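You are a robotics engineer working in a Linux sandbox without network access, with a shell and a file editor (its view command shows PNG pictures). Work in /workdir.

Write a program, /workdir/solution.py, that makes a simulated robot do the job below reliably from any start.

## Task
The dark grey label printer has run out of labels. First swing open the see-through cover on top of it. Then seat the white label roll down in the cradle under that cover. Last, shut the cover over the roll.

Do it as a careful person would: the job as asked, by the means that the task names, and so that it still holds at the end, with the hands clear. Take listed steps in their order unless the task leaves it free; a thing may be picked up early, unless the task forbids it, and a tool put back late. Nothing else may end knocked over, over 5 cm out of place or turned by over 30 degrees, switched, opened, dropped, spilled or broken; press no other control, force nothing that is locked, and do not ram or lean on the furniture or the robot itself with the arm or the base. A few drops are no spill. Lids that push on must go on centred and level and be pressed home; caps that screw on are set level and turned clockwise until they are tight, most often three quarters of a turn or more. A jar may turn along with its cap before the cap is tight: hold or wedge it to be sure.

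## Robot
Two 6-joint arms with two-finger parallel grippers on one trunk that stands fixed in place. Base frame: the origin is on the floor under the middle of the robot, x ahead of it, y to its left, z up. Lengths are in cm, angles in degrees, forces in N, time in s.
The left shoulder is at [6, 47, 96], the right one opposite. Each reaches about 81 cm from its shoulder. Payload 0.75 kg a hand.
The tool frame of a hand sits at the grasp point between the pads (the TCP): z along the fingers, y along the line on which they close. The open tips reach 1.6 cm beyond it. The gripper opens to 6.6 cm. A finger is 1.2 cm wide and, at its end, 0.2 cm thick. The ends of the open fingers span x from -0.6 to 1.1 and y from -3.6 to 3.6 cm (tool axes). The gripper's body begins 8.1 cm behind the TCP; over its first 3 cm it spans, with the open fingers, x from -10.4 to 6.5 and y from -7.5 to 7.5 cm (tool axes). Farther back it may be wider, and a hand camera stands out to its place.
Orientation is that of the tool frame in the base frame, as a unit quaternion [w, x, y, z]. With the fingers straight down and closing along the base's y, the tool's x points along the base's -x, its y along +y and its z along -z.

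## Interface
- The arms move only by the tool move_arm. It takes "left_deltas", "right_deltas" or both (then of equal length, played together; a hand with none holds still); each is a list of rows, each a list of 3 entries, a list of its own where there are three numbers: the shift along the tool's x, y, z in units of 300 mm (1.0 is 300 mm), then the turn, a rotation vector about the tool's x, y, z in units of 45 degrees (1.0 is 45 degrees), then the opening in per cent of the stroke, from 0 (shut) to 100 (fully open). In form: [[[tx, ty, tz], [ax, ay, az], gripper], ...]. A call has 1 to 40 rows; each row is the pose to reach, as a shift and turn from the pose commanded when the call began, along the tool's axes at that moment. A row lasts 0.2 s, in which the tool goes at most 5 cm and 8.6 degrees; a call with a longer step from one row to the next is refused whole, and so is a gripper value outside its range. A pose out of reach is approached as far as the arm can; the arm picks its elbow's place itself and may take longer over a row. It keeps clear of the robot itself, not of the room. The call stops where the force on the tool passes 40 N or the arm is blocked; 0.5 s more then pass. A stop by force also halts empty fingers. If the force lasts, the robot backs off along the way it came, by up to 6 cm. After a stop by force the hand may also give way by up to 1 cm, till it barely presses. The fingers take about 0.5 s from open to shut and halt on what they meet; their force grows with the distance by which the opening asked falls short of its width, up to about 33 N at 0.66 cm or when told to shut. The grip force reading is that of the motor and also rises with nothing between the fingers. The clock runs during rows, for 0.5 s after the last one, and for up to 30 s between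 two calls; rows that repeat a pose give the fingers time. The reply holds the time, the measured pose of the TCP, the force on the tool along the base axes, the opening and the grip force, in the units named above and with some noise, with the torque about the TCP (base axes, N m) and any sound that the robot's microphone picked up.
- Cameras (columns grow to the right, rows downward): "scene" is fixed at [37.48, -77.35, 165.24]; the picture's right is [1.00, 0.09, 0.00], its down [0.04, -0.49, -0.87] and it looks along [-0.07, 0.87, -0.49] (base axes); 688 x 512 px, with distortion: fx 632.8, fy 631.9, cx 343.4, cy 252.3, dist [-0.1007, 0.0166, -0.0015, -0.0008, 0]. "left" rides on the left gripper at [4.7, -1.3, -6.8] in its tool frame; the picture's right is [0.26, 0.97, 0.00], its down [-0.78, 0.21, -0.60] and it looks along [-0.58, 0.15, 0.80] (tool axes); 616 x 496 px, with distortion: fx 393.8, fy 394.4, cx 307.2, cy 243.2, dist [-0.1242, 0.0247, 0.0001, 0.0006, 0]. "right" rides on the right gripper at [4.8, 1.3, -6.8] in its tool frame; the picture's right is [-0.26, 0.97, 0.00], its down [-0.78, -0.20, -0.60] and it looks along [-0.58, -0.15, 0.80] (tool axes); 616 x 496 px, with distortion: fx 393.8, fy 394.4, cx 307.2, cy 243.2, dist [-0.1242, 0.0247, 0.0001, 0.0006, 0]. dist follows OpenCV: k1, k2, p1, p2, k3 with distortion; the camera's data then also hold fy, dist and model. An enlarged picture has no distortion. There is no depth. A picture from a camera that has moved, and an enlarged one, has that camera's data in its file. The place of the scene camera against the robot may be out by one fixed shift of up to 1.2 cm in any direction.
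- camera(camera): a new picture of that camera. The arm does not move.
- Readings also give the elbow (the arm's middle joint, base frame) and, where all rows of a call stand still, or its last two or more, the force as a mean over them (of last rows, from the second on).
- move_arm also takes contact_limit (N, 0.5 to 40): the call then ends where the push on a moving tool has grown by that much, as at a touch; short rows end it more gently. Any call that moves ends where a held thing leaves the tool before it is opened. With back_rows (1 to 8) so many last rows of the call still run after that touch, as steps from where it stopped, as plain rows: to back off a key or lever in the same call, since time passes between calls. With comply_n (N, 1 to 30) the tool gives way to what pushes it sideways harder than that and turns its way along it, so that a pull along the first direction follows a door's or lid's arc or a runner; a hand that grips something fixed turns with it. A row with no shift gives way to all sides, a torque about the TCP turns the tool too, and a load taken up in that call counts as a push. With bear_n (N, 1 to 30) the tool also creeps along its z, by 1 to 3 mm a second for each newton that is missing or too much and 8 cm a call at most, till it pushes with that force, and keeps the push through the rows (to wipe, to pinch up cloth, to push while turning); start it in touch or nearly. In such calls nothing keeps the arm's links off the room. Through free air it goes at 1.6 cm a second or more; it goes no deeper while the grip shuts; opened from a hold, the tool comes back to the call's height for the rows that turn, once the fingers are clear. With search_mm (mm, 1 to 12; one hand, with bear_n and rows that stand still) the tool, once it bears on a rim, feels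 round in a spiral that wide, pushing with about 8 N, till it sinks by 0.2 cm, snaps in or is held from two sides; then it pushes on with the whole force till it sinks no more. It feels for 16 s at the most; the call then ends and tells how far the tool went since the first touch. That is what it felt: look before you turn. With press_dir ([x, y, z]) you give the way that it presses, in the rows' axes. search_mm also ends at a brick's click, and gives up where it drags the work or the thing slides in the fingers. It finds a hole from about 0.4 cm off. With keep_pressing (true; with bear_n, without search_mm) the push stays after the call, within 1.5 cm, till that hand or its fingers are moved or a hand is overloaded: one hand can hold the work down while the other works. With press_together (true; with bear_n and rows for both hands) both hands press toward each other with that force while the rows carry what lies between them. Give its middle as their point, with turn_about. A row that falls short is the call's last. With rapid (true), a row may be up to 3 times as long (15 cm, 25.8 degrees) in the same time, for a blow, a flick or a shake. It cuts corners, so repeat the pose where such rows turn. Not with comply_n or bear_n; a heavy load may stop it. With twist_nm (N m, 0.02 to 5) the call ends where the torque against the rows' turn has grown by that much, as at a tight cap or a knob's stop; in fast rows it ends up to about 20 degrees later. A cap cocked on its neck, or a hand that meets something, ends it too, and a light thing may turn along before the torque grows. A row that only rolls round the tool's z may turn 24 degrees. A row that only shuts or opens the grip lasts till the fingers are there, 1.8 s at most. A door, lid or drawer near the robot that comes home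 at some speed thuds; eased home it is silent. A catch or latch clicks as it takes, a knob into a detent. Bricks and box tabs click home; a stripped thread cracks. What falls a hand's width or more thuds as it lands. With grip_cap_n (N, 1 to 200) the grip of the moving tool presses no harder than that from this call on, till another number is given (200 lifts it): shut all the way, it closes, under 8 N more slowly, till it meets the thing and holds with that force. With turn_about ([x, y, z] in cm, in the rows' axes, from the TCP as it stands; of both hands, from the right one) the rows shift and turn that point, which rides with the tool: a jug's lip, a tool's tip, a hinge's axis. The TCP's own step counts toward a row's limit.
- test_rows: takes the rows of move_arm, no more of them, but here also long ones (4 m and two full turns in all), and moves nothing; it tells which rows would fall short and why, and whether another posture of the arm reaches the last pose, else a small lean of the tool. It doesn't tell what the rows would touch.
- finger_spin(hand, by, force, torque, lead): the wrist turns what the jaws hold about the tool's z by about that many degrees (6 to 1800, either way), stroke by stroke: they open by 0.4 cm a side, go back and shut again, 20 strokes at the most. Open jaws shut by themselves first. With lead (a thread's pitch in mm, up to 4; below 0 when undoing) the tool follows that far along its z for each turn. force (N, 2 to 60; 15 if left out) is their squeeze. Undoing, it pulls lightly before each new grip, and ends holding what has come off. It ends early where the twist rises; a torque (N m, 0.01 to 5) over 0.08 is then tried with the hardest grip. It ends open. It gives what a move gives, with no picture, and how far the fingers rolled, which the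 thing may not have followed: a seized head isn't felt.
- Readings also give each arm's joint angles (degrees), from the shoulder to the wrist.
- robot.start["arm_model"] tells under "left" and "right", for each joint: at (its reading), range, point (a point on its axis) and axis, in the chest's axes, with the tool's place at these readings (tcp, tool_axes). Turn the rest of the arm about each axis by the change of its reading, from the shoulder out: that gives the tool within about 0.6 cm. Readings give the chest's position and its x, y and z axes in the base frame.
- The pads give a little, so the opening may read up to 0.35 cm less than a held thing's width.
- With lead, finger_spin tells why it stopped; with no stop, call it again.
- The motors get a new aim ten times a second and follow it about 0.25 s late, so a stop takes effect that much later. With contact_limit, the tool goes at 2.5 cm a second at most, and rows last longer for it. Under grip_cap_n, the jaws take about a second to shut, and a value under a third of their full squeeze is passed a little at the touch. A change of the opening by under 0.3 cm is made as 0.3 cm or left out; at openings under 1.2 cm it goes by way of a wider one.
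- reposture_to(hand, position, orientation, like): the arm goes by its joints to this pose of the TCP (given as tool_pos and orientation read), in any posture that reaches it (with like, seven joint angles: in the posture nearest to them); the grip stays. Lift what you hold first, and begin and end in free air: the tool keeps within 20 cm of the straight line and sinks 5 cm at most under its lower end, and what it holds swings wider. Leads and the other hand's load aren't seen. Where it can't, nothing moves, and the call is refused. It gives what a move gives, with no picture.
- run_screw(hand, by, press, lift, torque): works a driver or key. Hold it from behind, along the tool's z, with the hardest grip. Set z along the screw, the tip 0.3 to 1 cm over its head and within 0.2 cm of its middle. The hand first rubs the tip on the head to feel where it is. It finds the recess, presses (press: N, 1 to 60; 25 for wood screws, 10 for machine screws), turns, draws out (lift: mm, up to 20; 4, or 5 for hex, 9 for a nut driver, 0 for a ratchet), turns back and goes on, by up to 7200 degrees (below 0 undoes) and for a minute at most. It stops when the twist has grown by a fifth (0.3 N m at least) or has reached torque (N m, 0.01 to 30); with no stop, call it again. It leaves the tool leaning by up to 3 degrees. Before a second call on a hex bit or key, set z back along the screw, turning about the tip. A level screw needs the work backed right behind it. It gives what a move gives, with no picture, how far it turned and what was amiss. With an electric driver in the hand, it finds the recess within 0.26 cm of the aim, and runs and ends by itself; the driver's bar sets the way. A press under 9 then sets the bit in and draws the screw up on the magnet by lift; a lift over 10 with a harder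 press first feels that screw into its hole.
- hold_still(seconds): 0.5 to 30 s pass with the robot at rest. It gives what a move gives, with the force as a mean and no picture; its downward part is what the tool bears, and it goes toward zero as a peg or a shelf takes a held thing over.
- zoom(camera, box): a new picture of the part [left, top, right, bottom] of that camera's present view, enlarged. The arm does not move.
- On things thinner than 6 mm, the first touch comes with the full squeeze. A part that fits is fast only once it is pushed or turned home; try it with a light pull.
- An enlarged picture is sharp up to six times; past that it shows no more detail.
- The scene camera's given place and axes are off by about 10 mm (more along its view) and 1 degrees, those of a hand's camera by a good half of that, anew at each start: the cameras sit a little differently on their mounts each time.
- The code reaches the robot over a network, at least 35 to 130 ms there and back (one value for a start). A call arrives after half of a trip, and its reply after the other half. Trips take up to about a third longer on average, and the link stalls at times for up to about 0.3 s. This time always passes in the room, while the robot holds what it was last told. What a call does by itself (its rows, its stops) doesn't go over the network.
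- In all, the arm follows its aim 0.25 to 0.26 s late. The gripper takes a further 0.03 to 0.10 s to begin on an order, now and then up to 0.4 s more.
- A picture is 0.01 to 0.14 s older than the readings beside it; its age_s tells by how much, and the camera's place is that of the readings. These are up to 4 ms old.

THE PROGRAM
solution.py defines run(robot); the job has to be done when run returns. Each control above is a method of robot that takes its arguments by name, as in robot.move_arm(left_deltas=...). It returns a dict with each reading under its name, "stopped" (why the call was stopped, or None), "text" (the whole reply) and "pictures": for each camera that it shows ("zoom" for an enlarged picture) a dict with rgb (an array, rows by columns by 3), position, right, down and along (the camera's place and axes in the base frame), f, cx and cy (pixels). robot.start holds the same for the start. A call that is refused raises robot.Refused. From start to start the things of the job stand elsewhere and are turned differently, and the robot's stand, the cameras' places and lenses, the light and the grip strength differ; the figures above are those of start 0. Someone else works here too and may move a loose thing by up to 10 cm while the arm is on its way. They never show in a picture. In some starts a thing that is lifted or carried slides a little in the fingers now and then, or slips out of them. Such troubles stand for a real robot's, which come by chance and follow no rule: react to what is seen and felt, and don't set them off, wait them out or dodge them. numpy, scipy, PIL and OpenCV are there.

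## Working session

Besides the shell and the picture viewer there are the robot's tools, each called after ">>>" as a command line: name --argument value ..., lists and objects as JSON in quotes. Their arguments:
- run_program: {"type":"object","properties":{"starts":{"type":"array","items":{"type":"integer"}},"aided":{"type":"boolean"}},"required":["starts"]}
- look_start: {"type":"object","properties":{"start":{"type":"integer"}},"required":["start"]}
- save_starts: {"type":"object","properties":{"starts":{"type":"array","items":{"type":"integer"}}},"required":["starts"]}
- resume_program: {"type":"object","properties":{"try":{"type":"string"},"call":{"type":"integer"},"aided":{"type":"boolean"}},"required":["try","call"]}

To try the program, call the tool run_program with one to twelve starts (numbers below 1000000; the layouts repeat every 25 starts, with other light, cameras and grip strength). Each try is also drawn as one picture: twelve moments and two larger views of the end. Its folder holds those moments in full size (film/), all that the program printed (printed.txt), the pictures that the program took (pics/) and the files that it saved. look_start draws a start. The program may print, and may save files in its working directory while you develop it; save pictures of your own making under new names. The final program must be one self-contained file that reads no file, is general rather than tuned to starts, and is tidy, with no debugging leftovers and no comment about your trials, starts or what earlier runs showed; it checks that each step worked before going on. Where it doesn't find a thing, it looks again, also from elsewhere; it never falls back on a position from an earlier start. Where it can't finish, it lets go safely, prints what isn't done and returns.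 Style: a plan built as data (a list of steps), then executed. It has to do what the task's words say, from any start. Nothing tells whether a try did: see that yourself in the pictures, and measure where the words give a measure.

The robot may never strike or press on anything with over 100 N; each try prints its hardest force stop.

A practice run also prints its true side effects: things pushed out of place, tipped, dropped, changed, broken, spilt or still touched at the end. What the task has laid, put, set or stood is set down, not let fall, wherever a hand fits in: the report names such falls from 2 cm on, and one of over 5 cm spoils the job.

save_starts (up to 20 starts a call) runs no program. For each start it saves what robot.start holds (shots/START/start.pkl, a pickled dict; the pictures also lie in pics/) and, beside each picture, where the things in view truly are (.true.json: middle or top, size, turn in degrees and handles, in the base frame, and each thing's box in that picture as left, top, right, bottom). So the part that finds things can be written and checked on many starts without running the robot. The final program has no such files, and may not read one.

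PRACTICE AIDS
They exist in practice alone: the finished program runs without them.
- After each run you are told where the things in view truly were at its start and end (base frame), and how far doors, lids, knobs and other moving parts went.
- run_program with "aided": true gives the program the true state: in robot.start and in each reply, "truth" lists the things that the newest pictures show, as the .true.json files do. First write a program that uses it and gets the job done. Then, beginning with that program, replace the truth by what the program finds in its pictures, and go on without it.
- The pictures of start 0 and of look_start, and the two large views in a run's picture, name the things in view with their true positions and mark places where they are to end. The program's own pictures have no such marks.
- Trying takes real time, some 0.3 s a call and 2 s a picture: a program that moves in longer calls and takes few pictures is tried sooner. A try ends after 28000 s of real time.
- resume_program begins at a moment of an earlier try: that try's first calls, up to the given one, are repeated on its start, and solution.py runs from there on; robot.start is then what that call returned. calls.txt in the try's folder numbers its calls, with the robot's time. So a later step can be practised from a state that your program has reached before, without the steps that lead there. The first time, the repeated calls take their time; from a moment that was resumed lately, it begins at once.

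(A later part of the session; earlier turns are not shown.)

```bash
cd /workdir/dev; cat mk.sh mkd.sh; wc -l geo.py vis.py models.py see.py arm.py job.py; cat geo.py vis.py
```

```text
#!/bin/bash
cd /workdir/dev; cat "$@" | grep -v '^from \(geo\|vis\|models\|arm\|dbg\|job\|see\) import' > ../solution.py
#!/bin/bash
cd /workdir/dev; ./mk.sh geo.py vis.py models.py see.py dbg.py arm.py job.py $1 tail.py; python3 -m py_compile ../solution.py
   94 geo.py
  285 vis.py
   72 models.py
   79 see.py
  230 arm.py
  478 job.py
 1238 total
import collections
import copy
import functools
import itertools

import cv2
import numpy as np
from scipy.optimize import least_squares
from scipy.spatial import ConvexHull
from scipy.spatial.transform import Rotation

X, Y, Z = np.eye(3)


# ---------------------------------------------------------------- geometry

def unit(v):
    v = np.asarray(v, float)
    return v / np.linalg.norm(v, axis=-1, keepdims=True)


def pose(place=(0, 0, 0), axes=np.eye(3)):
    T = np.eye(4)
    T[:3, :3], T[:3, 3] = axes, place
    return T


def turn(degrees, about=(0, 0, 0)):
    """The turn by a rotation vector (degrees) about a point."""
    R = cv2.Rodrigues(np.radians(np.asarray(degrees, float)))[0]
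    return pose(about - R @ about, R)


def nudge(step, about=(0, 0, 0)):
    """The small move given by a turn (degrees) about a point and a shift."""
    return pose(step[3:]) @ turn(step[:3], about)


def turn_of(T):
    return Rotation.from_matrix(T[:3, :3]).as_rotvec(degrees=True)


def inv(T):
    return pose(-T[:3, :3].T @ T[:3, 3], T[:3, :3].T)


def apply(T, points):
    return np.asarray(points, float) @ T[:3, :3].T + T[:3, 3]


def aim(place, z, y):
    """The pose at a place with the given z axis and its y axis as near to y as can be."""
    z = unit(z)
    y = unit(np.asarray(y, float) - z * np.dot(y, z))
    return pose(place, np.column_stack([np.cross(y, z), y, z]))


def heading(yaw, down=0.0):
    yaw, down = np.radians([yaw, down])
    return np.array([np.cos(yaw) * np.cos(down), np.sin(yaw) * np.cos(down), -np.sin(down)])


def gap(A, B):
    """Distance (cm) and angle (degrees) between two poses."""
    return np.linalg.norm(A[:3, 3] - B[:3, 3]), np.linalg.norm(turn_of(inv(A) @ B))


def blend(A, B, share):
    axes = A[:3, :3] @ turn(share * turn_of(inv(A) @ B))[:3, :3]
    return pose(A[:3, 3] + share * (B[:3, 3] - A[:3, 3]), axes)


def between(last, goals, step, bend):
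    """Poses from the last one through the goals, at most a step (cm) and a bend (degrees) apart."""
    poses = []
    for goal in goals:
        distance, angle = gap(last, goal)
        count = max(1, int(np.ceil(max(distance / step, angle / bend))))
        poses += [blend(last, goal, (i + 1) / count) for i in range(count)]
        last = goal
    return poses


def angle_between(a, b):
    return np.degrees(np.arccos(np.clip(np.dot(unit(a), unit(b)), -1, 1)))


def bearing(v):
    return np.degrees(np.arctan2(v[1], v[0]))


def upright(T, about=(0, 0, 0)):
    """The pose with its z axis set plumb, turned about one of its points."""
    return pose(apply(T, about)) @ turn(bearing(T[:3, 0]) * Z) @ pose(np.negative(about))
from geo import *

# ---------------------------------------------------------------- shapes

WOOD, DARK, WHITE, GREEN, GLASS, CORE, ROBOT = KINDS = range(7)


class Part:
    """A convex piece of a thing, with the kind of surface it shows."""

    def __init__(self, kind, points, traced=True):
        self.kind, self.traced = kind, traced
        hull = ConvexHull(points)
        face = np.repeat(np.arange(len(hull.simplices)), 3)
        other = hull.neighbors.ravel()
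        ends = hull.points[hull.simplices[:, [[1, 2], [0, 2], [0, 1]]].reshape(-1, 2)]
        self.corners = hull.points[hull.vertices]
        self.edges = ends[face < other]
        self.sides = hull.equations[np.c_[face, other][face < other]]
        self.planes = np.unique(hull.equations.round(5), axis=0)

    def moved(self, T):
        part = copy.copy(self)
        part.corners, part.edges = apply(T, self.corners), apply(T, self.edges)
        part.sides, part.planes = self.sides @ inv(T), self.planes @ inv(T)
        return part

    def outline(self, eye, spacing):
        """Points on the outline seen from the eye, and the outward direction at each."""
        facing = self.sides @ np.append(eye, 1) > 0
        a, b = self.edges[facing[:, 0] != facing[:, 1]].transpose(1, 0, 2)
        spans = np.linalg.norm(unit(a - eye) - unit(b - eye), axis=1)
        stops = np.cumsum(spans)
        at = np.arange(spacing / 2, spans.sum(), spacing)
        i = np.searchsorted(stops, at)
        points = b[i] + (a[i] - b[i]) * ((stops[i] - at) / spans[i])[:, None]
        out = unit(np.cross(a[i] - eye, b[i] - eye))
        out *= np.sign(np.sum(out * (points - self.corners.mean(0)), axis=1))[:, None]
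        return points, out

    def hit(self, eye, points):
        """Where each ray from the eye enters the part (1 at the point; inf for a miss)."""
        slope = (points - eye) @ self.planes[:, :3].T
        t = -(self.planes @ np.append(eye, 1)) / np.where(abs(slope) < 1e-9, 1e-9, slope)
        enter = np.where(slope <= -1e-9, t, 0).max(1, initial=0)
        return np.where(enter < np.where(slope > -1e-9, t, np.inf).min(1), enter, np.inf)

    def distance(self, points):
        """About how far each point is outside the part."""
        return (points @ self.planes[:, :3].T + self.planes[:, 3]).max(-1)


def box(xs, ys, zs, rounding=0.0):
    corners = np.array([[x, y, z] for x in xs for y in ys for z in zs], float)
    if not rounding:
        return corners
    octant = unit([[1, 0, 0], [0, 1, 0], [0, 0, 1], [2, 1, 0], [1, 2, 0],
                   [2, 0, 1], [1, 0, 2], [0, 2, 1], [0, 1, 2]])
    signs = np.sign(corners - corners.mean(0))
    return (corners[:, None] + rounding * signs[:, None] * (octant - 1)).reshape(-1, 3)


def lathe(profile, at=(0, 0), sides=24):
    """A round solid about an upright axis, from (radius, height) pairs."""
    a = np.linspace(0, 2 * np.pi, sides, endpoint=False)
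    return np.vstack([np.c_[at[0] + r * np.cos(a), at[1] + r * np.sin(a), np.full(sides, z)]
                      for r, z in profile])


def placed(parts, T):
    return [part.moved(T) for part in parts]


def middle_of(parts):
    corners = np.vstack([part.corners for part in parts])
    return (corners.min(0) + corners.max(0)) / 2


# ---------------------------------------------------------------- pictures

# For a surface in front of another: the mix of red, green and blue that is higher in front.
CONTRAST = {
    (DARK, WOOD): (-1.0, 0.0, 0.8), (DARK, WHITE): (-0.3, -0.3, -0.3),
    (GLASS, WOOD): (-1.0, 0.0, 0.9), (GLASS, WHITE): (-0.6, -0.3, 0.0),
    (WHITE, WOOD): (-0.3, 0.2, 0.8), (WHITE, DARK): (0.3, 0.3, 0.3),
    (WHITE, GLASS): (0.3, 0.3, 0.3), (WHITE, ROBOT): (0.3, 0.3, 0.3),
    (GREEN, DARK): (-0.4, 1.0, -0.6), (CORE, WHITE): (-0.1, -0.3, -0.6),
    (ROBOT, WOOD): (-0.7, -0.3, 0.0),
}


def ramp(value, low, high):
    return np.clip((value - low) / (high - low), 0, 1)


def camera_pose(picture):
    return aim(picture["position"], picture["along"], picture["down"])


class View:
    """A picture with its lens, the pose of its camera and the things known to be in its way."""

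    def __init__(self, picture, at=None, others=()):
        self.smooth = cv2.GaussianBlur(np.asarray(picture["rgb"], np.float32), (0, 0), 1.0)
        self.size = np.array(self.smooth.shape[1::-1])
        self.focal = np.array([picture["f"], picture.get("fy", picture["f"])], float)
        self.middle = np.array([picture["cx"], picture["cy"]], float)
        self.dist = np.array(picture.get("dist", np.zeros(5)), float)
        self.pose = camera_pose(picture) if at is None else at
        self.others = list(others)

    def likeness(self):
        """How much each pixel looks like each kind of surface, judged against the bench's wood."""
        r, g, b = np.moveaxis(np.log(self.smooth + 8), 2, 0)
        tones = np.stack([r - b, g - (r + b) / 2, g])
        washed = ramp(self.smooth, 225, 250)  # overexposure pales the wood and caps the white
        bench = (tones[0] > 0.35 - 0.25 * washed[..., 0]) & (abs(tones[1]) < 0.17) & (g > 3.9)
        usual = np.median(tones[:, bench], axis=1) if bench.mean() > 0.03 else np.array([0.62, 0.05, 4.75])
        warm, green, bright = tones - usual[:, None, None]
        untinted = ramp(-abs(green), -0.25, -0.12)
        grey = ramp(-warm / min(usual[0], 0.6), 0.25, 0.67) * untinted
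        white = grey * np.maximum(ramp(bright, -0.15, 0.2), washed.min(2))
        maps = {WOOD: untinted - grey, DARK: grey - white, WHITE: white, GREEN: ramp(green, 0.2, 0.4),
                GLASS: grey - 0.5 * white, CORE: 1 - white, ROBOT: ramp(-bright, 0.2, 0.6)}
        return np.stack([maps[kind] for kind in KINDS])

    @property
    def eye(self):
        return self.pose[:3, 3]

    def project(self, points):
        local = apply(inv(self.pose), points)
        depth = np.maximum(local[..., 2], 1e-3)
        x, y = np.clip(local[..., 0] / depth, -1.4, 1.4), np.clip(local[..., 1] / depth, -1.4, 1.4)
        k1, k2, p1, p2, k3 = self.dist
        r = x * x + y * y
        gain = 1 + r * (k1 + r * (k2 + r * k3))
        bent = np.stack([x * gain + 2 * p1 * x * y + p2 * (r + 2 * x * x),
                         y * gain + 2 * p2 * x * y + p1 * (r + 2 * y * y)], axis=-1)
        return bent * self.focal + self.middle

    def shows(self, pixels, margin=2):
        return np.all((pixels >= margin) & (pixels < self.size - 1 - margin), axis=-1)

    def sample(self, kinds, points):
        """The likeness to these kinds at the points, and 0 outside the picture."""
        pixels = self.project(points)
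        u, v = np.moveaxis(np.clip(pixels + 0.5, 0, self.size - 1).astype(int), -1, 0)
        return self.likeness[kinds, v, u] * self.shows(pixels, 0)


class Outline:
    """The visible edges of a shape in a view, as points with the surfaces on their two sides."""

    def __init__(self, view, parts, others=(), margin=3):
        everything = [*parts, *others, *view.others]
        rows = []
        for part in (part for part in parts if part.traced):
            points, out = part.outline(view.eye, 5 / view.focal[0])
            inside = view.shows(view.project(points), margin)
            points, out = points[inside], out[inside]
            aside = 2 * out * np.linalg.norm(points - view.eye, axis=1)[:, None] / view.focal[0]
            behind, nearest = np.full(len(points), WOOD), np.full(len(points), np.inf)
            free = np.ones(len(points), bool)
            for other in (other for other in everything if other is not part):
                at = other.hit(view.eye, points + aside)
                free &= np.minimum(at, other.hit(view.eye, points - aside)) > 1 - 8 / view.focal[0]
                behind, nearest = np.where(at < nearest, other.kind, behind), np.minimum(at, nearest)
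            free &= np.array([(part.kind, kind) in CONTRAST for kind in behind], bool)
            rows.append((points[free], out[free], np.full(free.sum(), part.kind), behind[free]))
        self.view = view
        self.points, self.out, self.front, self.behind = map(np.concatenate, zip(*rows))

    def score(self, moves, depths=(0.25, 0.7, 1.5)):
        """For each move of the shape, how well the surfaces on both sides of its outline match."""
        if len(self.points) < 10:
            return np.zeros(len(moves))
        pair = self.front * len(KINDS) + self.behind
        take = np.unique(np.linspace(0, len(pair) - 1, 150).astype(int))
        weight = np.bincount(pair)[pair[take]] ** -0.3
        across = self.out[take] * np.resize(depths, len(take))[:, None]
        score = 0
        for side in (-1, 1):
            points = (self.points[take] + side * across) @ moves[:, :3, :3].transpose(0, 2, 1) + moves[:, None, :3, 3]
            score += side * (self.view.sample(self.behind[take], points) - self.view.sample(self.front[take], points))
        return score @ weight / (2 * weight.sum())

    def find_edges(self, reach):
        """Looks across the outline for the strongest matching edge.

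        Gives offsets, normals, hits and the points that overexposure leaves blank."""
        view = self.view
        pixels = view.project(self.points)
        along = unit(view.project(self.points + 0.01 * np.cross(self.out, unit(self.points - view.eye))) - pixels)
        normal = np.c_[along[:, 1], -along[:, 0]]
        normal *= np.sign(np.sum(normal * (view.project(self.points + 0.01 * self.out) - pixels), 1))[:, None]
        steps = np.arange(-reach - 2, reach + 2.1, 0.5)
        mix = np.array([CONTRAST[pair] for pair in zip(self.front, self.behind)], np.float32)
        profile = 0
        for side in (-1.5, 0, 1.5):
            grid = ((pixels + side * along)[:, None] + steps[:, None] * normal[:, None]).astype(np.float32)
            colours = cv2.remap(view.smooth, grid, None, cv2.INTER_LINEAR, borderMode=cv2.BORDER_REPLICATE)
            profile += np.einsum("nsc,nc->ns", colours, mix) / 3
        drop, steps = profile[:, :-4] - profile[:, 4:], steps[2:-2]
        peak = (drop[:, 1:-1] >= drop[:, :-2]) & (drop[:, 1:-1] > drop[:, 2:])
        merit = np.where(peak, drop[:, 1:-1], 0) * np.exp(-0.7 * (steps[1:-1] / reach) ** 2)
        best, n = merit.argmax(1) + 1, np.arange(len(pixels))
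        before, top, after = drop[n, best - 1], drop[n, best], drop[n, best + 1]
        offset = steps[best] + 0.25 * (before - after) / np.minimum(before - 2 * top + after, -1e-6)
        return offset, normal, (merit.max(1) > 0) & (top > 4), colours.min((1, 2)) > 245


def search(view, parts, T, spread, others=(), tries=2000):
    """The pose near T that matches the view best, and its score.

    The spread gives the likely turns about and shifts along the shape's own axes."""
    about = middle_of(parts)
    outline = Outline(view, placed(parts, T), others, margin=-60)
    random = np.random.default_rng(0)
    steps = random.normal(size=(tries, 6))
    for i in range(9):
        moves = np.tile(np.eye(4), (len(steps), 1, 1))
        moves[:, :3, :3] = Rotation.from_rotvec((steps * spread)[:, :3], degrees=True).as_matrix()
        moves[:, :3, 3] = (steps * spread)[:, 3:] + about - moves[:, :3, :3] @ about
        score = outline.score(T @ moves @ inv(T)) - 0.004 * np.sum(steps ** 2, axis=1)
        order = np.argsort(-score)[:tries // 80]
        near = np.repeat(steps[order], 24, axis=0)
        steps = np.vstack([steps[order], near + random.normal(size=near.shape) * 0.4 * 0.72 ** i])
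    return T @ moves[order[0]], score[order[0]]


def refine(views, parts, T, spread, others=(), anchor=None, about=None, reaches=(10, 6, 4, 3, 2)):
    """Lays the shape's outline on the edges in the views, staying within about the spread of the anchor.

    Gives the pose and the share of the outline that lies on edges."""
    anchor = T if anchor is None else anchor
    about = middle_of(parts) if about is None else about
    firmness = np.maximum(spread, 1e-3) ** -2.0
    for reach in reaches:
        slopes, misses, count = [], [], 0
        for view in views:
            outline = Outline(view, placed(parts, T), others)
            if len(outline.points):
                offsets, normals, found, blank = outline.find_edges(reach)
                points, now = outline.points, view.project(outline.points)
                slope = np.stack([np.sum((view.project(points + 1e-3 * axis) - now) * normals, 1) / 1e-3
                                  for axis in T[:3, :3].T], axis=1)
                slopes.append(np.c_[np.radians(np.cross(apply(inv(T), points) - about, slope)), slope][found])
                misses.append(offsets[found])
                count += len(found) - 0.7 * np.sum(blank & ~found)
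        if sum(map(len, misses)) < 12:
            return T, 0.0
        slopes, misses = np.vstack(slopes), np.concatenate(misses)
        strayed = np.r_[turn_of(inv(anchor) @ T), about - apply(inv(T) @ anchor, about)]
        step = np.zeros(6)
        for _ in range(12):
            weighted = slopes.T * 0.25 / (1 + ((misses - slopes @ step) / (0.3 * reach)) ** 2)
            step = np.linalg.solve(weighted @ slopes + np.diag(firmness), weighted @ misses - firmness * strayed)
        T = T @ nudge(step, about)
    allowed = 1.0 + 0.025 * np.linalg.norm(slopes[:, 3:], axis=1)
    return T, np.sum(abs(misses - slopes @ step) < allowed) / count


def best_fit(view, parts, guesses, spread, enough, **options):
    """Refines one guess after another till the share that fits is enough; gives the best pose and its share."""
    best = None, -1.0
    for guess in guesses:
        best = max(best, refine([view], parts, guess, spread, **options), key=lambda row: row[1])
        if best[1] > enough:
            break
    return best


def scattered(T, spread, count):
    """The pose itself, then poses strewn about it."""
    steps = np.random.default_rng(0).normal(size=(count, 6)) * spread
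    return [T] + [T @ nudge(step) for step in steps]


def fit(view, parts, T, spread, others=()):
    """Searches for the shape near T and refines it; gives the pose and the share that fits."""
    found, score = search(view, parts, T, spread, others)
    found, share = refine([view], parts, found, spread, others, anchor=T)
    return found, share if score > 0.2 else 0.0
```

```bash
cd /workdir/dev; cat models.py see.py
```

```text
from vis import *

# ---------------------------------------------------------------- the things' shapes

# The printer's frame: the origin in the middle of the top's back edge, y to its front, z up.
CHEEK_TOP = 3.9
BODY = [
    Part(DARK, box((-8.5, 8.5), (0, 14.5), (-7.88, 0), 0.43)),
    Part(DARK, box((-8.5, 8.5), (13.5, 17), (-7.88, 0), 0.25)),
    Part(WHITE, box((0.3, 8.1), (9.1, 16.9), (0, 0.03))),  # the dial's scale
    Part(WHITE, box((-5, 5), (17, 23.48), (-5.62, -5.42))),  # the tray
    Part(GREEN, lathe([(1.07, 0), (1.07, 0.62), (0.92, 0.78)], (-4.5, 13.5))),  # the button
    Part(DARK, lathe([(1.3, 0), (1.3, 2.6)], (4.2, 13), 12), traced=False),  # the dial
    Part(DARK, box((-4.88, -4.2), (1.0, 8.5), (0, CHEEK_TOP), 0.15)),  # the cradle's cheeks
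    Part(DARK, box((4.2, 4.88), (1.0, 8.5), (0, CHEEK_TOP), 0.15)),
]
COVER = [
    Part(GLASS, box((-5.45, 5.45), (0.03, 9.54), (6.72, 7.02))),
    Part(GLASS, box((-5.45, 5.45), (9.24, 9.54), (1.52, 7.02))),
    Part(DARK, box((-1.46, 1.46), (9.6, 11.16), (5.5, 6.06), 0.15)),  # the tab
    Part(DARK, box((-5.45, -5.15), (0.04, 0.9), (0.1, 6.72))),  # the hinge's posts
    Part(DARK, box((5.15, 5.45), (0.04, 0.9), (0.1, 6.72))),
]
HINGE = np.array([0, 0, 0.5])
PRINTER_HEIGHT = 8.5  # of its top over the bench

# The roll's frame: the origin in its middle, x along its axis.
ROLL_RADIUS, ROLL_HALF = 3.1, 4.0
PAPER, NEAR_FACE, NEAR_CORE, FAR_CORE = placed([
    Part(WHITE, lathe([(3.09, -ROLL_HALF), (3.09, ROLL_HALF)], sides=48)),
    Part(WHITE, lathe([(3.09, -ROLL_HALF), (3.09, 0.01 - ROLL_HALF)], sides=48)),
    Part(CORE, lathe([(1.24, -ROLL_HALF), (1.24, -ROLL_HALF - 0.01)], sides=36)),
    Part(CORE, lathe([(1.24, ROLL_HALF), (1.24, ROLL_HALF + 0.01)], sides=36)),
], turn(90 * Y))
ROLL, ROLL_END = [PAPER, NEAR_CORE, FAR_CORE], [NEAR_FACE, NEAR_CORE]
SEAT = np.array([0, 4.8, ROLL_RADIUS])  # the seated roll's middle in the printer's frame

STROKE = 6.6


def swing(angle):
    """The cover's move from shut to this angle, in the printer's frame."""
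    return turn(angle * X, HINGE)


def printer_parts(angle):
    return BODY + placed(COVER, swing(angle))


def finger_ends(width):
    """The corners at the tip and at the root of one finger's blade, in the tool's frame."""
    half = width / 2
    return box((-0.15, 0.85), (half, half + 0.19), (1.6,)), box((-2.25, 2.0), (half + 0.58, half + 2.75), (-4.2,))


def finger_parts(width):
    """The two fingers' blades and their roots, in the tool's frame."""
    blade = np.vstack(finger_ends(width))
    root = box((-3.2, 3.0), (width / 2 + 0.3, width / 2 + 2.8), (-8, -4.2), 0.8)
    return [Part(ROBOT, shape * [1, side, 1], traced=shape is blade)
            for shape in (blade, root) for side in (1, -1)]


def hand_points(width):
    """Points all over the fingers, the gripper's body and the wrist, in the tool's frame."""
    blade = np.linspace(*finger_ends(width), 7).reshape(-1, 3)
    return np.vstack([
        blade, blade * [1, -1, 1],
        box((-2, 0, 2), np.linspace(-7.5, 7.5, 7), (-8.1, -11)),
        box(np.linspace(-10.4, 6.5, 7), (-2.5, 2.5), (-8.1, -12)), box((4, 6.5), (-3.3, 2), (-6.5,)),
        lathe([(4.5, z) for z in range(-14, -25, -3)], sides=8),
    ])
from models import *

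# ---------------------------------------------------------------- finding things

WORK_AREA = (22, 64), (-30, 74)  # the part of the bench that the arm can work on
BENCH_GUESS = 90.0
STILL = np.eye(4)[None]

# How far a pose may be off: turns about and shifts along the thing's own axes.
ON_BENCH = np.array([1.5, 1.5, 8.0, 3.0, 3.0, 1.5])
UNCALIBRATED = np.array([4.0, 4.0, 4.0, 3.0, 3.0, 3.0])
SHOVED = np.array([0.0, 0.0, 10.0, 5.0, 5.0, 0.0])
ROLL_NEAR = np.array([0.0, 3.0, 8.0, 1.0, 1.0, 0.5])
ROLL_ABOUT = np.array([0.0, 8.0, 12.0, 2.0, 2.0, 1.0])
IN_FINGERS = np.array([0.0, 10.0, 0.6, 1.0, 0.1, 1.0])


def grid(xs, ys, step, z):
    return box(np.arange(xs[0], xs[1] + 0.1, step), np.arange(ys[0], ys[1] + 0.1, step), (z,))


def scan_for_printer(view, bench, angle):
    """Looks for the printer all over the work area; gives its pose or None."""
    parts, shifts = printer_parts(angle), np.array([pose(p) for p in grid((-6, 6), (-6, 6), 1.5, 0)])
    best = []
    for place, yaw in itertools.product(grid((30, 58), (-26, 44), 14, bench + PRINTER_HEIGHT), (-25, 0, 25)):
        T = pose(place) @ turn(yaw * Z)
        score = Outline(view, placed(parts, T), margin=-60).score(shifts, depths=(0.8, 1.6))
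        best.append((score.max(), shifts[score.argmax()] @ T))
    best.sort(key=lambda row: -row[0])
    T, score = max((search(view, parts, T, ON_BENCH) for _, T in best[:3]), key=lambda row: row[1])
    return refine([view], parts, T, ON_BENCH)[0] if score > 0.45 else None


def cover_angle(view, printer):
    """How far the cover is open, and the share of its outline that fits."""
    guesses = [printer @ swing(angle) for angle in range(0, 91, 3)]
    T, share = best_fit(view, COVER, guesses, [3, 0, 0, 0, 0, 0], 1.0,
                        others=placed(BODY, printer), about=HINGE, reaches=(8, 4, 2))
    return turn_of(inv(printer) @ T)[0], share


def roll_merit(view, T, share):
    outline = Outline(view, placed(ROLL, T))
    whole = len(PAPER.moved(T).outline(view.eye, 5 / view.focal[0])[0])
    return (outline.score(STILL)[0] + share) * min(1, 1.6 * np.sum(outline.front == WHITE) / whole)


def match_roll(view, guesses, spread):
    """The roll's best pose near the guesses, and its merit: 2 for a full match, less for what is hidden."""
    rated = []
    for guess in guesses:
        T = search(view, ROLL, guess, spread, tries=400)[0]
        T, share = best_fit(view, ROLL, [T, guess], spread, 0.9, reaches=(8, 5, 3, 2))
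        rated.append((T, roll_merit(view, T, share)))
    return max(rated, key=lambda row: row[1])


def white_spots(view, level):
    """The places over a level of the work area where something new and white of the roll's size may be."""
    ball = 2.2 * unit(box((-1, 0, 1), (-1, 0, 1), (-1, 0, 1))[np.arange(27) != 13])
    places = grid(*WORK_AREA, 1.0, level + ROLL_RADIUS)
    inside = (places[:, None] + ball).reshape(-1, 3)
    known = np.any([part.hit(view.eye, inside) < np.inf for part in view.others if part.kind == WHITE], axis=0)
    merit = (view.sample(WHITE, inside) * ~known).reshape(len(places), -1).mean(1)
    merit -= 0.7 * view.sample(WHITE, places[:, None] + 3.2 * ball).mean(1)
    for part in view.others:
        merit[(part.hit(view.eye, places) < 1) | (part.distance(places) < 2)] = 0
    for _ in range(4):
        if merit.max() > 0.2:
            place = places[merit.argmax()]
            merit[np.linalg.norm(places - place, axis=1) < 6] = 0
            yield place


def resting_poses(place):
    """The roll at a place, lying in each direction or standing."""
    lying = [pose(place) @ turn(yaw * Z) for yaw in range(0, 180, 22)]
    return lying + [pose(place + (ROLL_HALF - ROLL_RADIUS) * Z) @ turn(90 * Y)]
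```

```bash
cd /workdir/dev; cat arm.py
```

```text
from models import *
from dbg import *

# ---------------------------------------------------------------- the arm

class Trouble(Exception):
    """A step could not be done as planned."""


class Chain:
    """The joints of one arm."""

    def __init__(self, start, side):
        model = start["arm_model"][side]
        chest = aim(start["chest position"], start["chest axes"][2], np.array(start["chest axes"][1], float))
        self.used = [i for i, axis in enumerate(model["axis"]) if np.any(axis)]
        self.rest, self.limits, points, axes = (np.array(model[key], float)[self.used]
                                                for key in ("at", "range", "point", "axis"))
        self.points, self.axes = apply(chest, points), unit(axes) @ chest[:3, :3].T
        self.tool = chest @ aim(model["tcp"], model["tool_axes"][2], np.array(model["tool_axes"][1], float))

    def forward(self, joints):
        """The tool's pose, and its shift and turn per radian of each joint."""
        T, points, axes = np.eye(4), [], []
        for point, axis, angle in zip(self.points, self.axes, joints - self.rest):
            points.append(apply(T, point))
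            axes.append(T[:3, :3] @ axis)
            T = T @ turn(angle * axis, point)
        T = T @ self.tool
        return T, np.vstack([np.cross(axes, T[:3, 3] - points).T, 20 * np.transpose(axes)])

    def pose(self, joints):
        return self.forward(joints)[0]

    def solve(self, goal, joints):
        """The joint angles for a pose, reached from the given ones, and how far they miss it."""
        for _ in range(40):
            T, slopes = self.forward(joints)
            miss = np.r_[goal[:3, 3] - T[:3, 3], 20 * np.radians(turn_of(goal @ inv(T)))]
            if np.linalg.norm(miss) < 0.002:
                break
            step = np.degrees(np.linalg.solve(slopes.T @ slopes + 0.3 * np.eye(6), slopes.T @ miss))
            joints = np.clip(joints + step * min(1, 20 / abs(step).max()), *(self.limits + [3, -3]).T)
        return joints, np.linalg.norm(miss)

    def posture(self, goal):
        """The joint angles for a pose with the wrist bent forward, or None if it is out of reach."""
        wrist = apply(goal, [0, 0, -20]) - self.points[1]
        swivel = np.degrees(np.arctan2(wrist[1], wrist[0])) * self.axes[0][2]
        for forearm in (0, -80, 80):
            for roll in (0, -110, 110):
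                joints, miss = self.solve(goal, np.array([swivel, 15, 70, forearm, 60, roll]))
                if miss < 0.05 and joints[4] > 8:
                    return joints
        return None


class Hand:
    """One arm with its gripper and camera. Poses are true ones: the readings, calibrated."""

    ERROR_SIZES = np.repeat([3.0, 3.0, 0.5, 0.15, 0.7, 4.0], 3)  # joints, tool, foot
    LEAST_TURN = np.array([0.04, 0.12, 0.08, 0.04, 0.04, 0.04])  # that is worth reversing a joint for

    def __init__(self, robot, side):
        self.robot, self.side, self.reply = robot, side, robot.start
        self.chain = Chain(robot.start, side)
        self.command = self.read_pose
        self.opening = STROKE
        self.errors = np.zeros(18)
        self.lags = np.array([[-0.2, -1.5, -0.6, -0.25, -0.3, -0.3], [0.2, 0.5, 0.8, 0.2, 0.1, 0.3]])
        self.drawn_mount = inv(self.read_pose) @ camera_pose(robot.start["pictures"][side])
        self.mount = self.drawn_mount

    def reading(self, name):
        return np.array(self.reply[f"{self.side}_{name}"], float)

    @property
    def joints(self):
        return self.chain.solve(self.read_pose, self.reading("joint angles")[self.chain.used])[0]

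    @property
    def width(self):
        return float(self.reading("gripper_width"))

    @property
    def read_pose(self):
        axes = Rotation.from_quat(np.roll(self.reading("orientation"), -1)).as_matrix()
        return pose(self.reading("tool_pos"), axes)

    @property
    def pose(self):
        return self.calibrated(self.read_pose, self.joints, self.errors)

    def calibrated(self, read_pose, joints, errors):
        bent = self.chain.pose(joints + errors[:6]) @ inv(self.chain.pose(joints))
        return nudge(errors[12:], self.chain.points[1]) @ bent @ read_pose @ nudge(errors[6:12], np.zeros(3))

    def calibrate(self, sightings):
        """Fits the arm's errors to (read pose, joints, camera's pose) triples; gives the largest miss."""
        def misses(errors):
            rows = []
            for read_pose, joints, camera in sightings:
                T, seen = self.calibrated(read_pose, joints, errors), camera @ inv(self.mount)
                rows.append(np.r_[0.5 * turn_of(seen @ inv(T)), seen[:3, 3] - T[:3, 3]])
            return np.array(rows)

        self.errors = least_squares(lambda e: np.r_[misses(e).ravel() / 0.1, e / self.ERROR_SIZES],
                                    np.zeros(18), loss="soft_l1", x_scale=self.ERROR_SIZES).x
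        note("calibration", np.linalg.norm(misses(self.errors), axis=1), self.errors[:6])
        return np.linalg.norm(misses(self.errors), axis=1).max()

    def joints_for(self, goal, near=None):
        """The joint readings at which the tool truly has this pose, or None if it is out of reach."""
        bare = inv(nudge(self.errors[12:], self.chain.points[1])) @ goal @ inv(nudge(self.errors[6:12], np.zeros(3)))
        if near is None:
            joints = self.chain.posture(bare)
        else:
            joints, miss = self.chain.solve(bare, near + self.errors[:6])
            joints = joints if miss < 0.05 else None
        return None if joints is None else joints - self.errors[:6]

    def send(self, commands, openings=()):
        """Leads the commanded pose through the given ones, then the fingers through the given widths."""
        rows = [(T, self.opening) for T in between(self.command, commands, 4.0, 7.0) + commands[-1:]]
        rows += [(commands[-1], width) for width in openings]
        self.opening = rows[-1][1]
        while rows:
            count = next((i for i, (T, _) in enumerate(rows[:40]) if gap(self.command, T)[1] > 160), 40)
            batch, rows = rows[:count], rows[count:]
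            moves = [(inv(self.command) @ T, width) for T, width in batch]
            deltas = [[(D[:3, 3] / 30).tolist(), (turn_of(D) / 45).tolist(), min(100.0, 100 * width / STROKE)]
                      for D, width in moves]
            self.reply = self.robot.move_arm(**{f"{self.side}_deltas": deltas})
            self.command = self.read_pose if self.reply["stopped"] else batch[-1][0]
            if self.reply["stopped"]:
                raise Trouble(self.reply["stopped"])

    def set_fingers(self, *widths):
        self.send([self.command], widths + widths[-1:] * 3)

    def drive(self, path, free=True):
        """Runs through joint readings, leading each joint by the lag that it has in that direction.

        A move through free air also tells these lags anew."""
        last = self.joints
        lag = self.chain.solve(self.command, last)[0] - last
        way, commands = np.zeros(6), []
        for joints in path:
            moving = abs(joints - last) > self.LEAST_TURN
            way, last = np.where(moving, np.sign(joints - last), way), np.where(moving, joints, last)
            lag = np.select([way < 0, way > 0], self.lags, lag)
            commands.append(self.chain.pose(joints + lag))
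        self.send(commands)
        if free:
            short = np.clip(path[-1] - self.joints, -1.5, 1.5)
            self.lags = self.lags + short * abs(way) * np.where(way == [[-1], [1]], 1.0, 0.5)

    def travel(self, goal, room):
        """Goes to a pose by turning all joints evenly, leaning back on the way as far as needed for room."""
        begin, end = self.joints, self.joints_for(goal)
        if end is None:
            raise Trouble("a pose is out of the arm's reach")
        share = np.linspace(0, 1, int(abs(end - begin).max() / 4) + 6)[:, None]
        needed = min(4.0, room(self.pose) - 0.3, room(goal) - 0.3)
        for lean in range(0, 50, 8):
            path = begin + share * (end - begin) - lean * np.sin(np.pi * share) * np.eye(6)[1]
            if all(room(self.calibrated(self.chain.pose(q), q, self.errors)) > needed for q in path):
                return self.drive(path[1:])
        raise Trouble("there is no free way for the arm")

    def follow(self, goals, step=1.0, free=True):
        """Goes through poses in straight lines."""
        path = [self.joints]
        for goal in between(self.pose, goals, step, 4.0):
            path.append(self.joints_for(goal, path[-1]))
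            if path[-1] is None:
                raise Trouble("a pose is out of the arm's reach")
        self.drive(path[1:], free)

    def retreat(self, shift):
        """Shifts straight away from things, as far as the arm reaches."""
        ends = [pose(share * shift) @ self.pose for share in (1, 0.75, 0.5, 0.25)]
        self.follow([next((T for T in ends if self.joints_for(T, self.joints) is not None), self.pose)], 0.8, False)

    def approach(self, goal, within, way=None):
        """Comes up to a pose, fingers first or along a way, till it is met within limits along the tool's axes.

        Coming from the same side each time keeps the joints' friction the same."""
        way = goal[:3, 2] if way is None else way
        for _ in range(4):
            self.follow([pose(-1.5 * way) @ goal, goal], 0.8)
            miss = abs(apply(inv(goal), self.pose[:3, 3])) / within
            note("  approach", apply(inv(goal), self.pose[:3, 3]), turn_of(inv(goal) @ self.pose))
            if miss.max() < 1:
                return
        if miss.max() > 3:
            raise Trouble("the arm doesn't get where it should")

    def picture(self):
        return self.robot.camera(camera=self.side)["pictures"][self.side]

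    def view(self, picture=None):
        """The view of the hand's camera as the hand stands now."""
        T = self.pose
        return View(picture or self.picture(), T @ self.mount, placed(finger_parts(self.width), T))

    @property
    def sight(self):
        """The line of sight that passes clear of the fingertips, in the tool's frame."""
        return (self.mount @ turn(15 * X))[:3, 2]

    def looking(self, eye, target, side):
        """The tool's pose that puts the camera at the eye and the target in sight."""
        axes = aim(eye, np.subtract(target, eye), side) @ inv(aim(np.zeros(3), self.sight, Y))
        return axes @ pose(-self.mount[:3, 3])

    def facing(self, T, target, distance):
        """The tool's pose with the axes of T that has the target in sight at this distance."""
        return pose(target, T[:3, :3]) @ pose(-distance * self.sight - self.mount[:3, 3])

    def find_mount(self, pictures):
        """Finds where the camera sits on the hand from the open fingers in several of its pictures."""
        mean = dict(pictures[0], rgb=np.mean([picture["rgb"] for picture in pictures], axis=0))
        view, fingers, spread = View(mean, self.drawn_mount), finger_parts(STROKE), np.repeat([0.6, 0.55], 3)
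        guesses = scattered(search(view, fingers[:2], np.eye(4), spread)[0], spread / 4, 40)
        T, share = best_fit(view, fingers, guesses, spread, 0.93, anchor=np.eye(4), reaches=(20, 10, 6, 4, 3, 2))
        note("mount", share, T[:3, 3], turn_of(T))
        if share < 0.7:
            raise Trouble("the fingers can't be made out")
        self.mount = inv(T) @ self.drawn_mount
```

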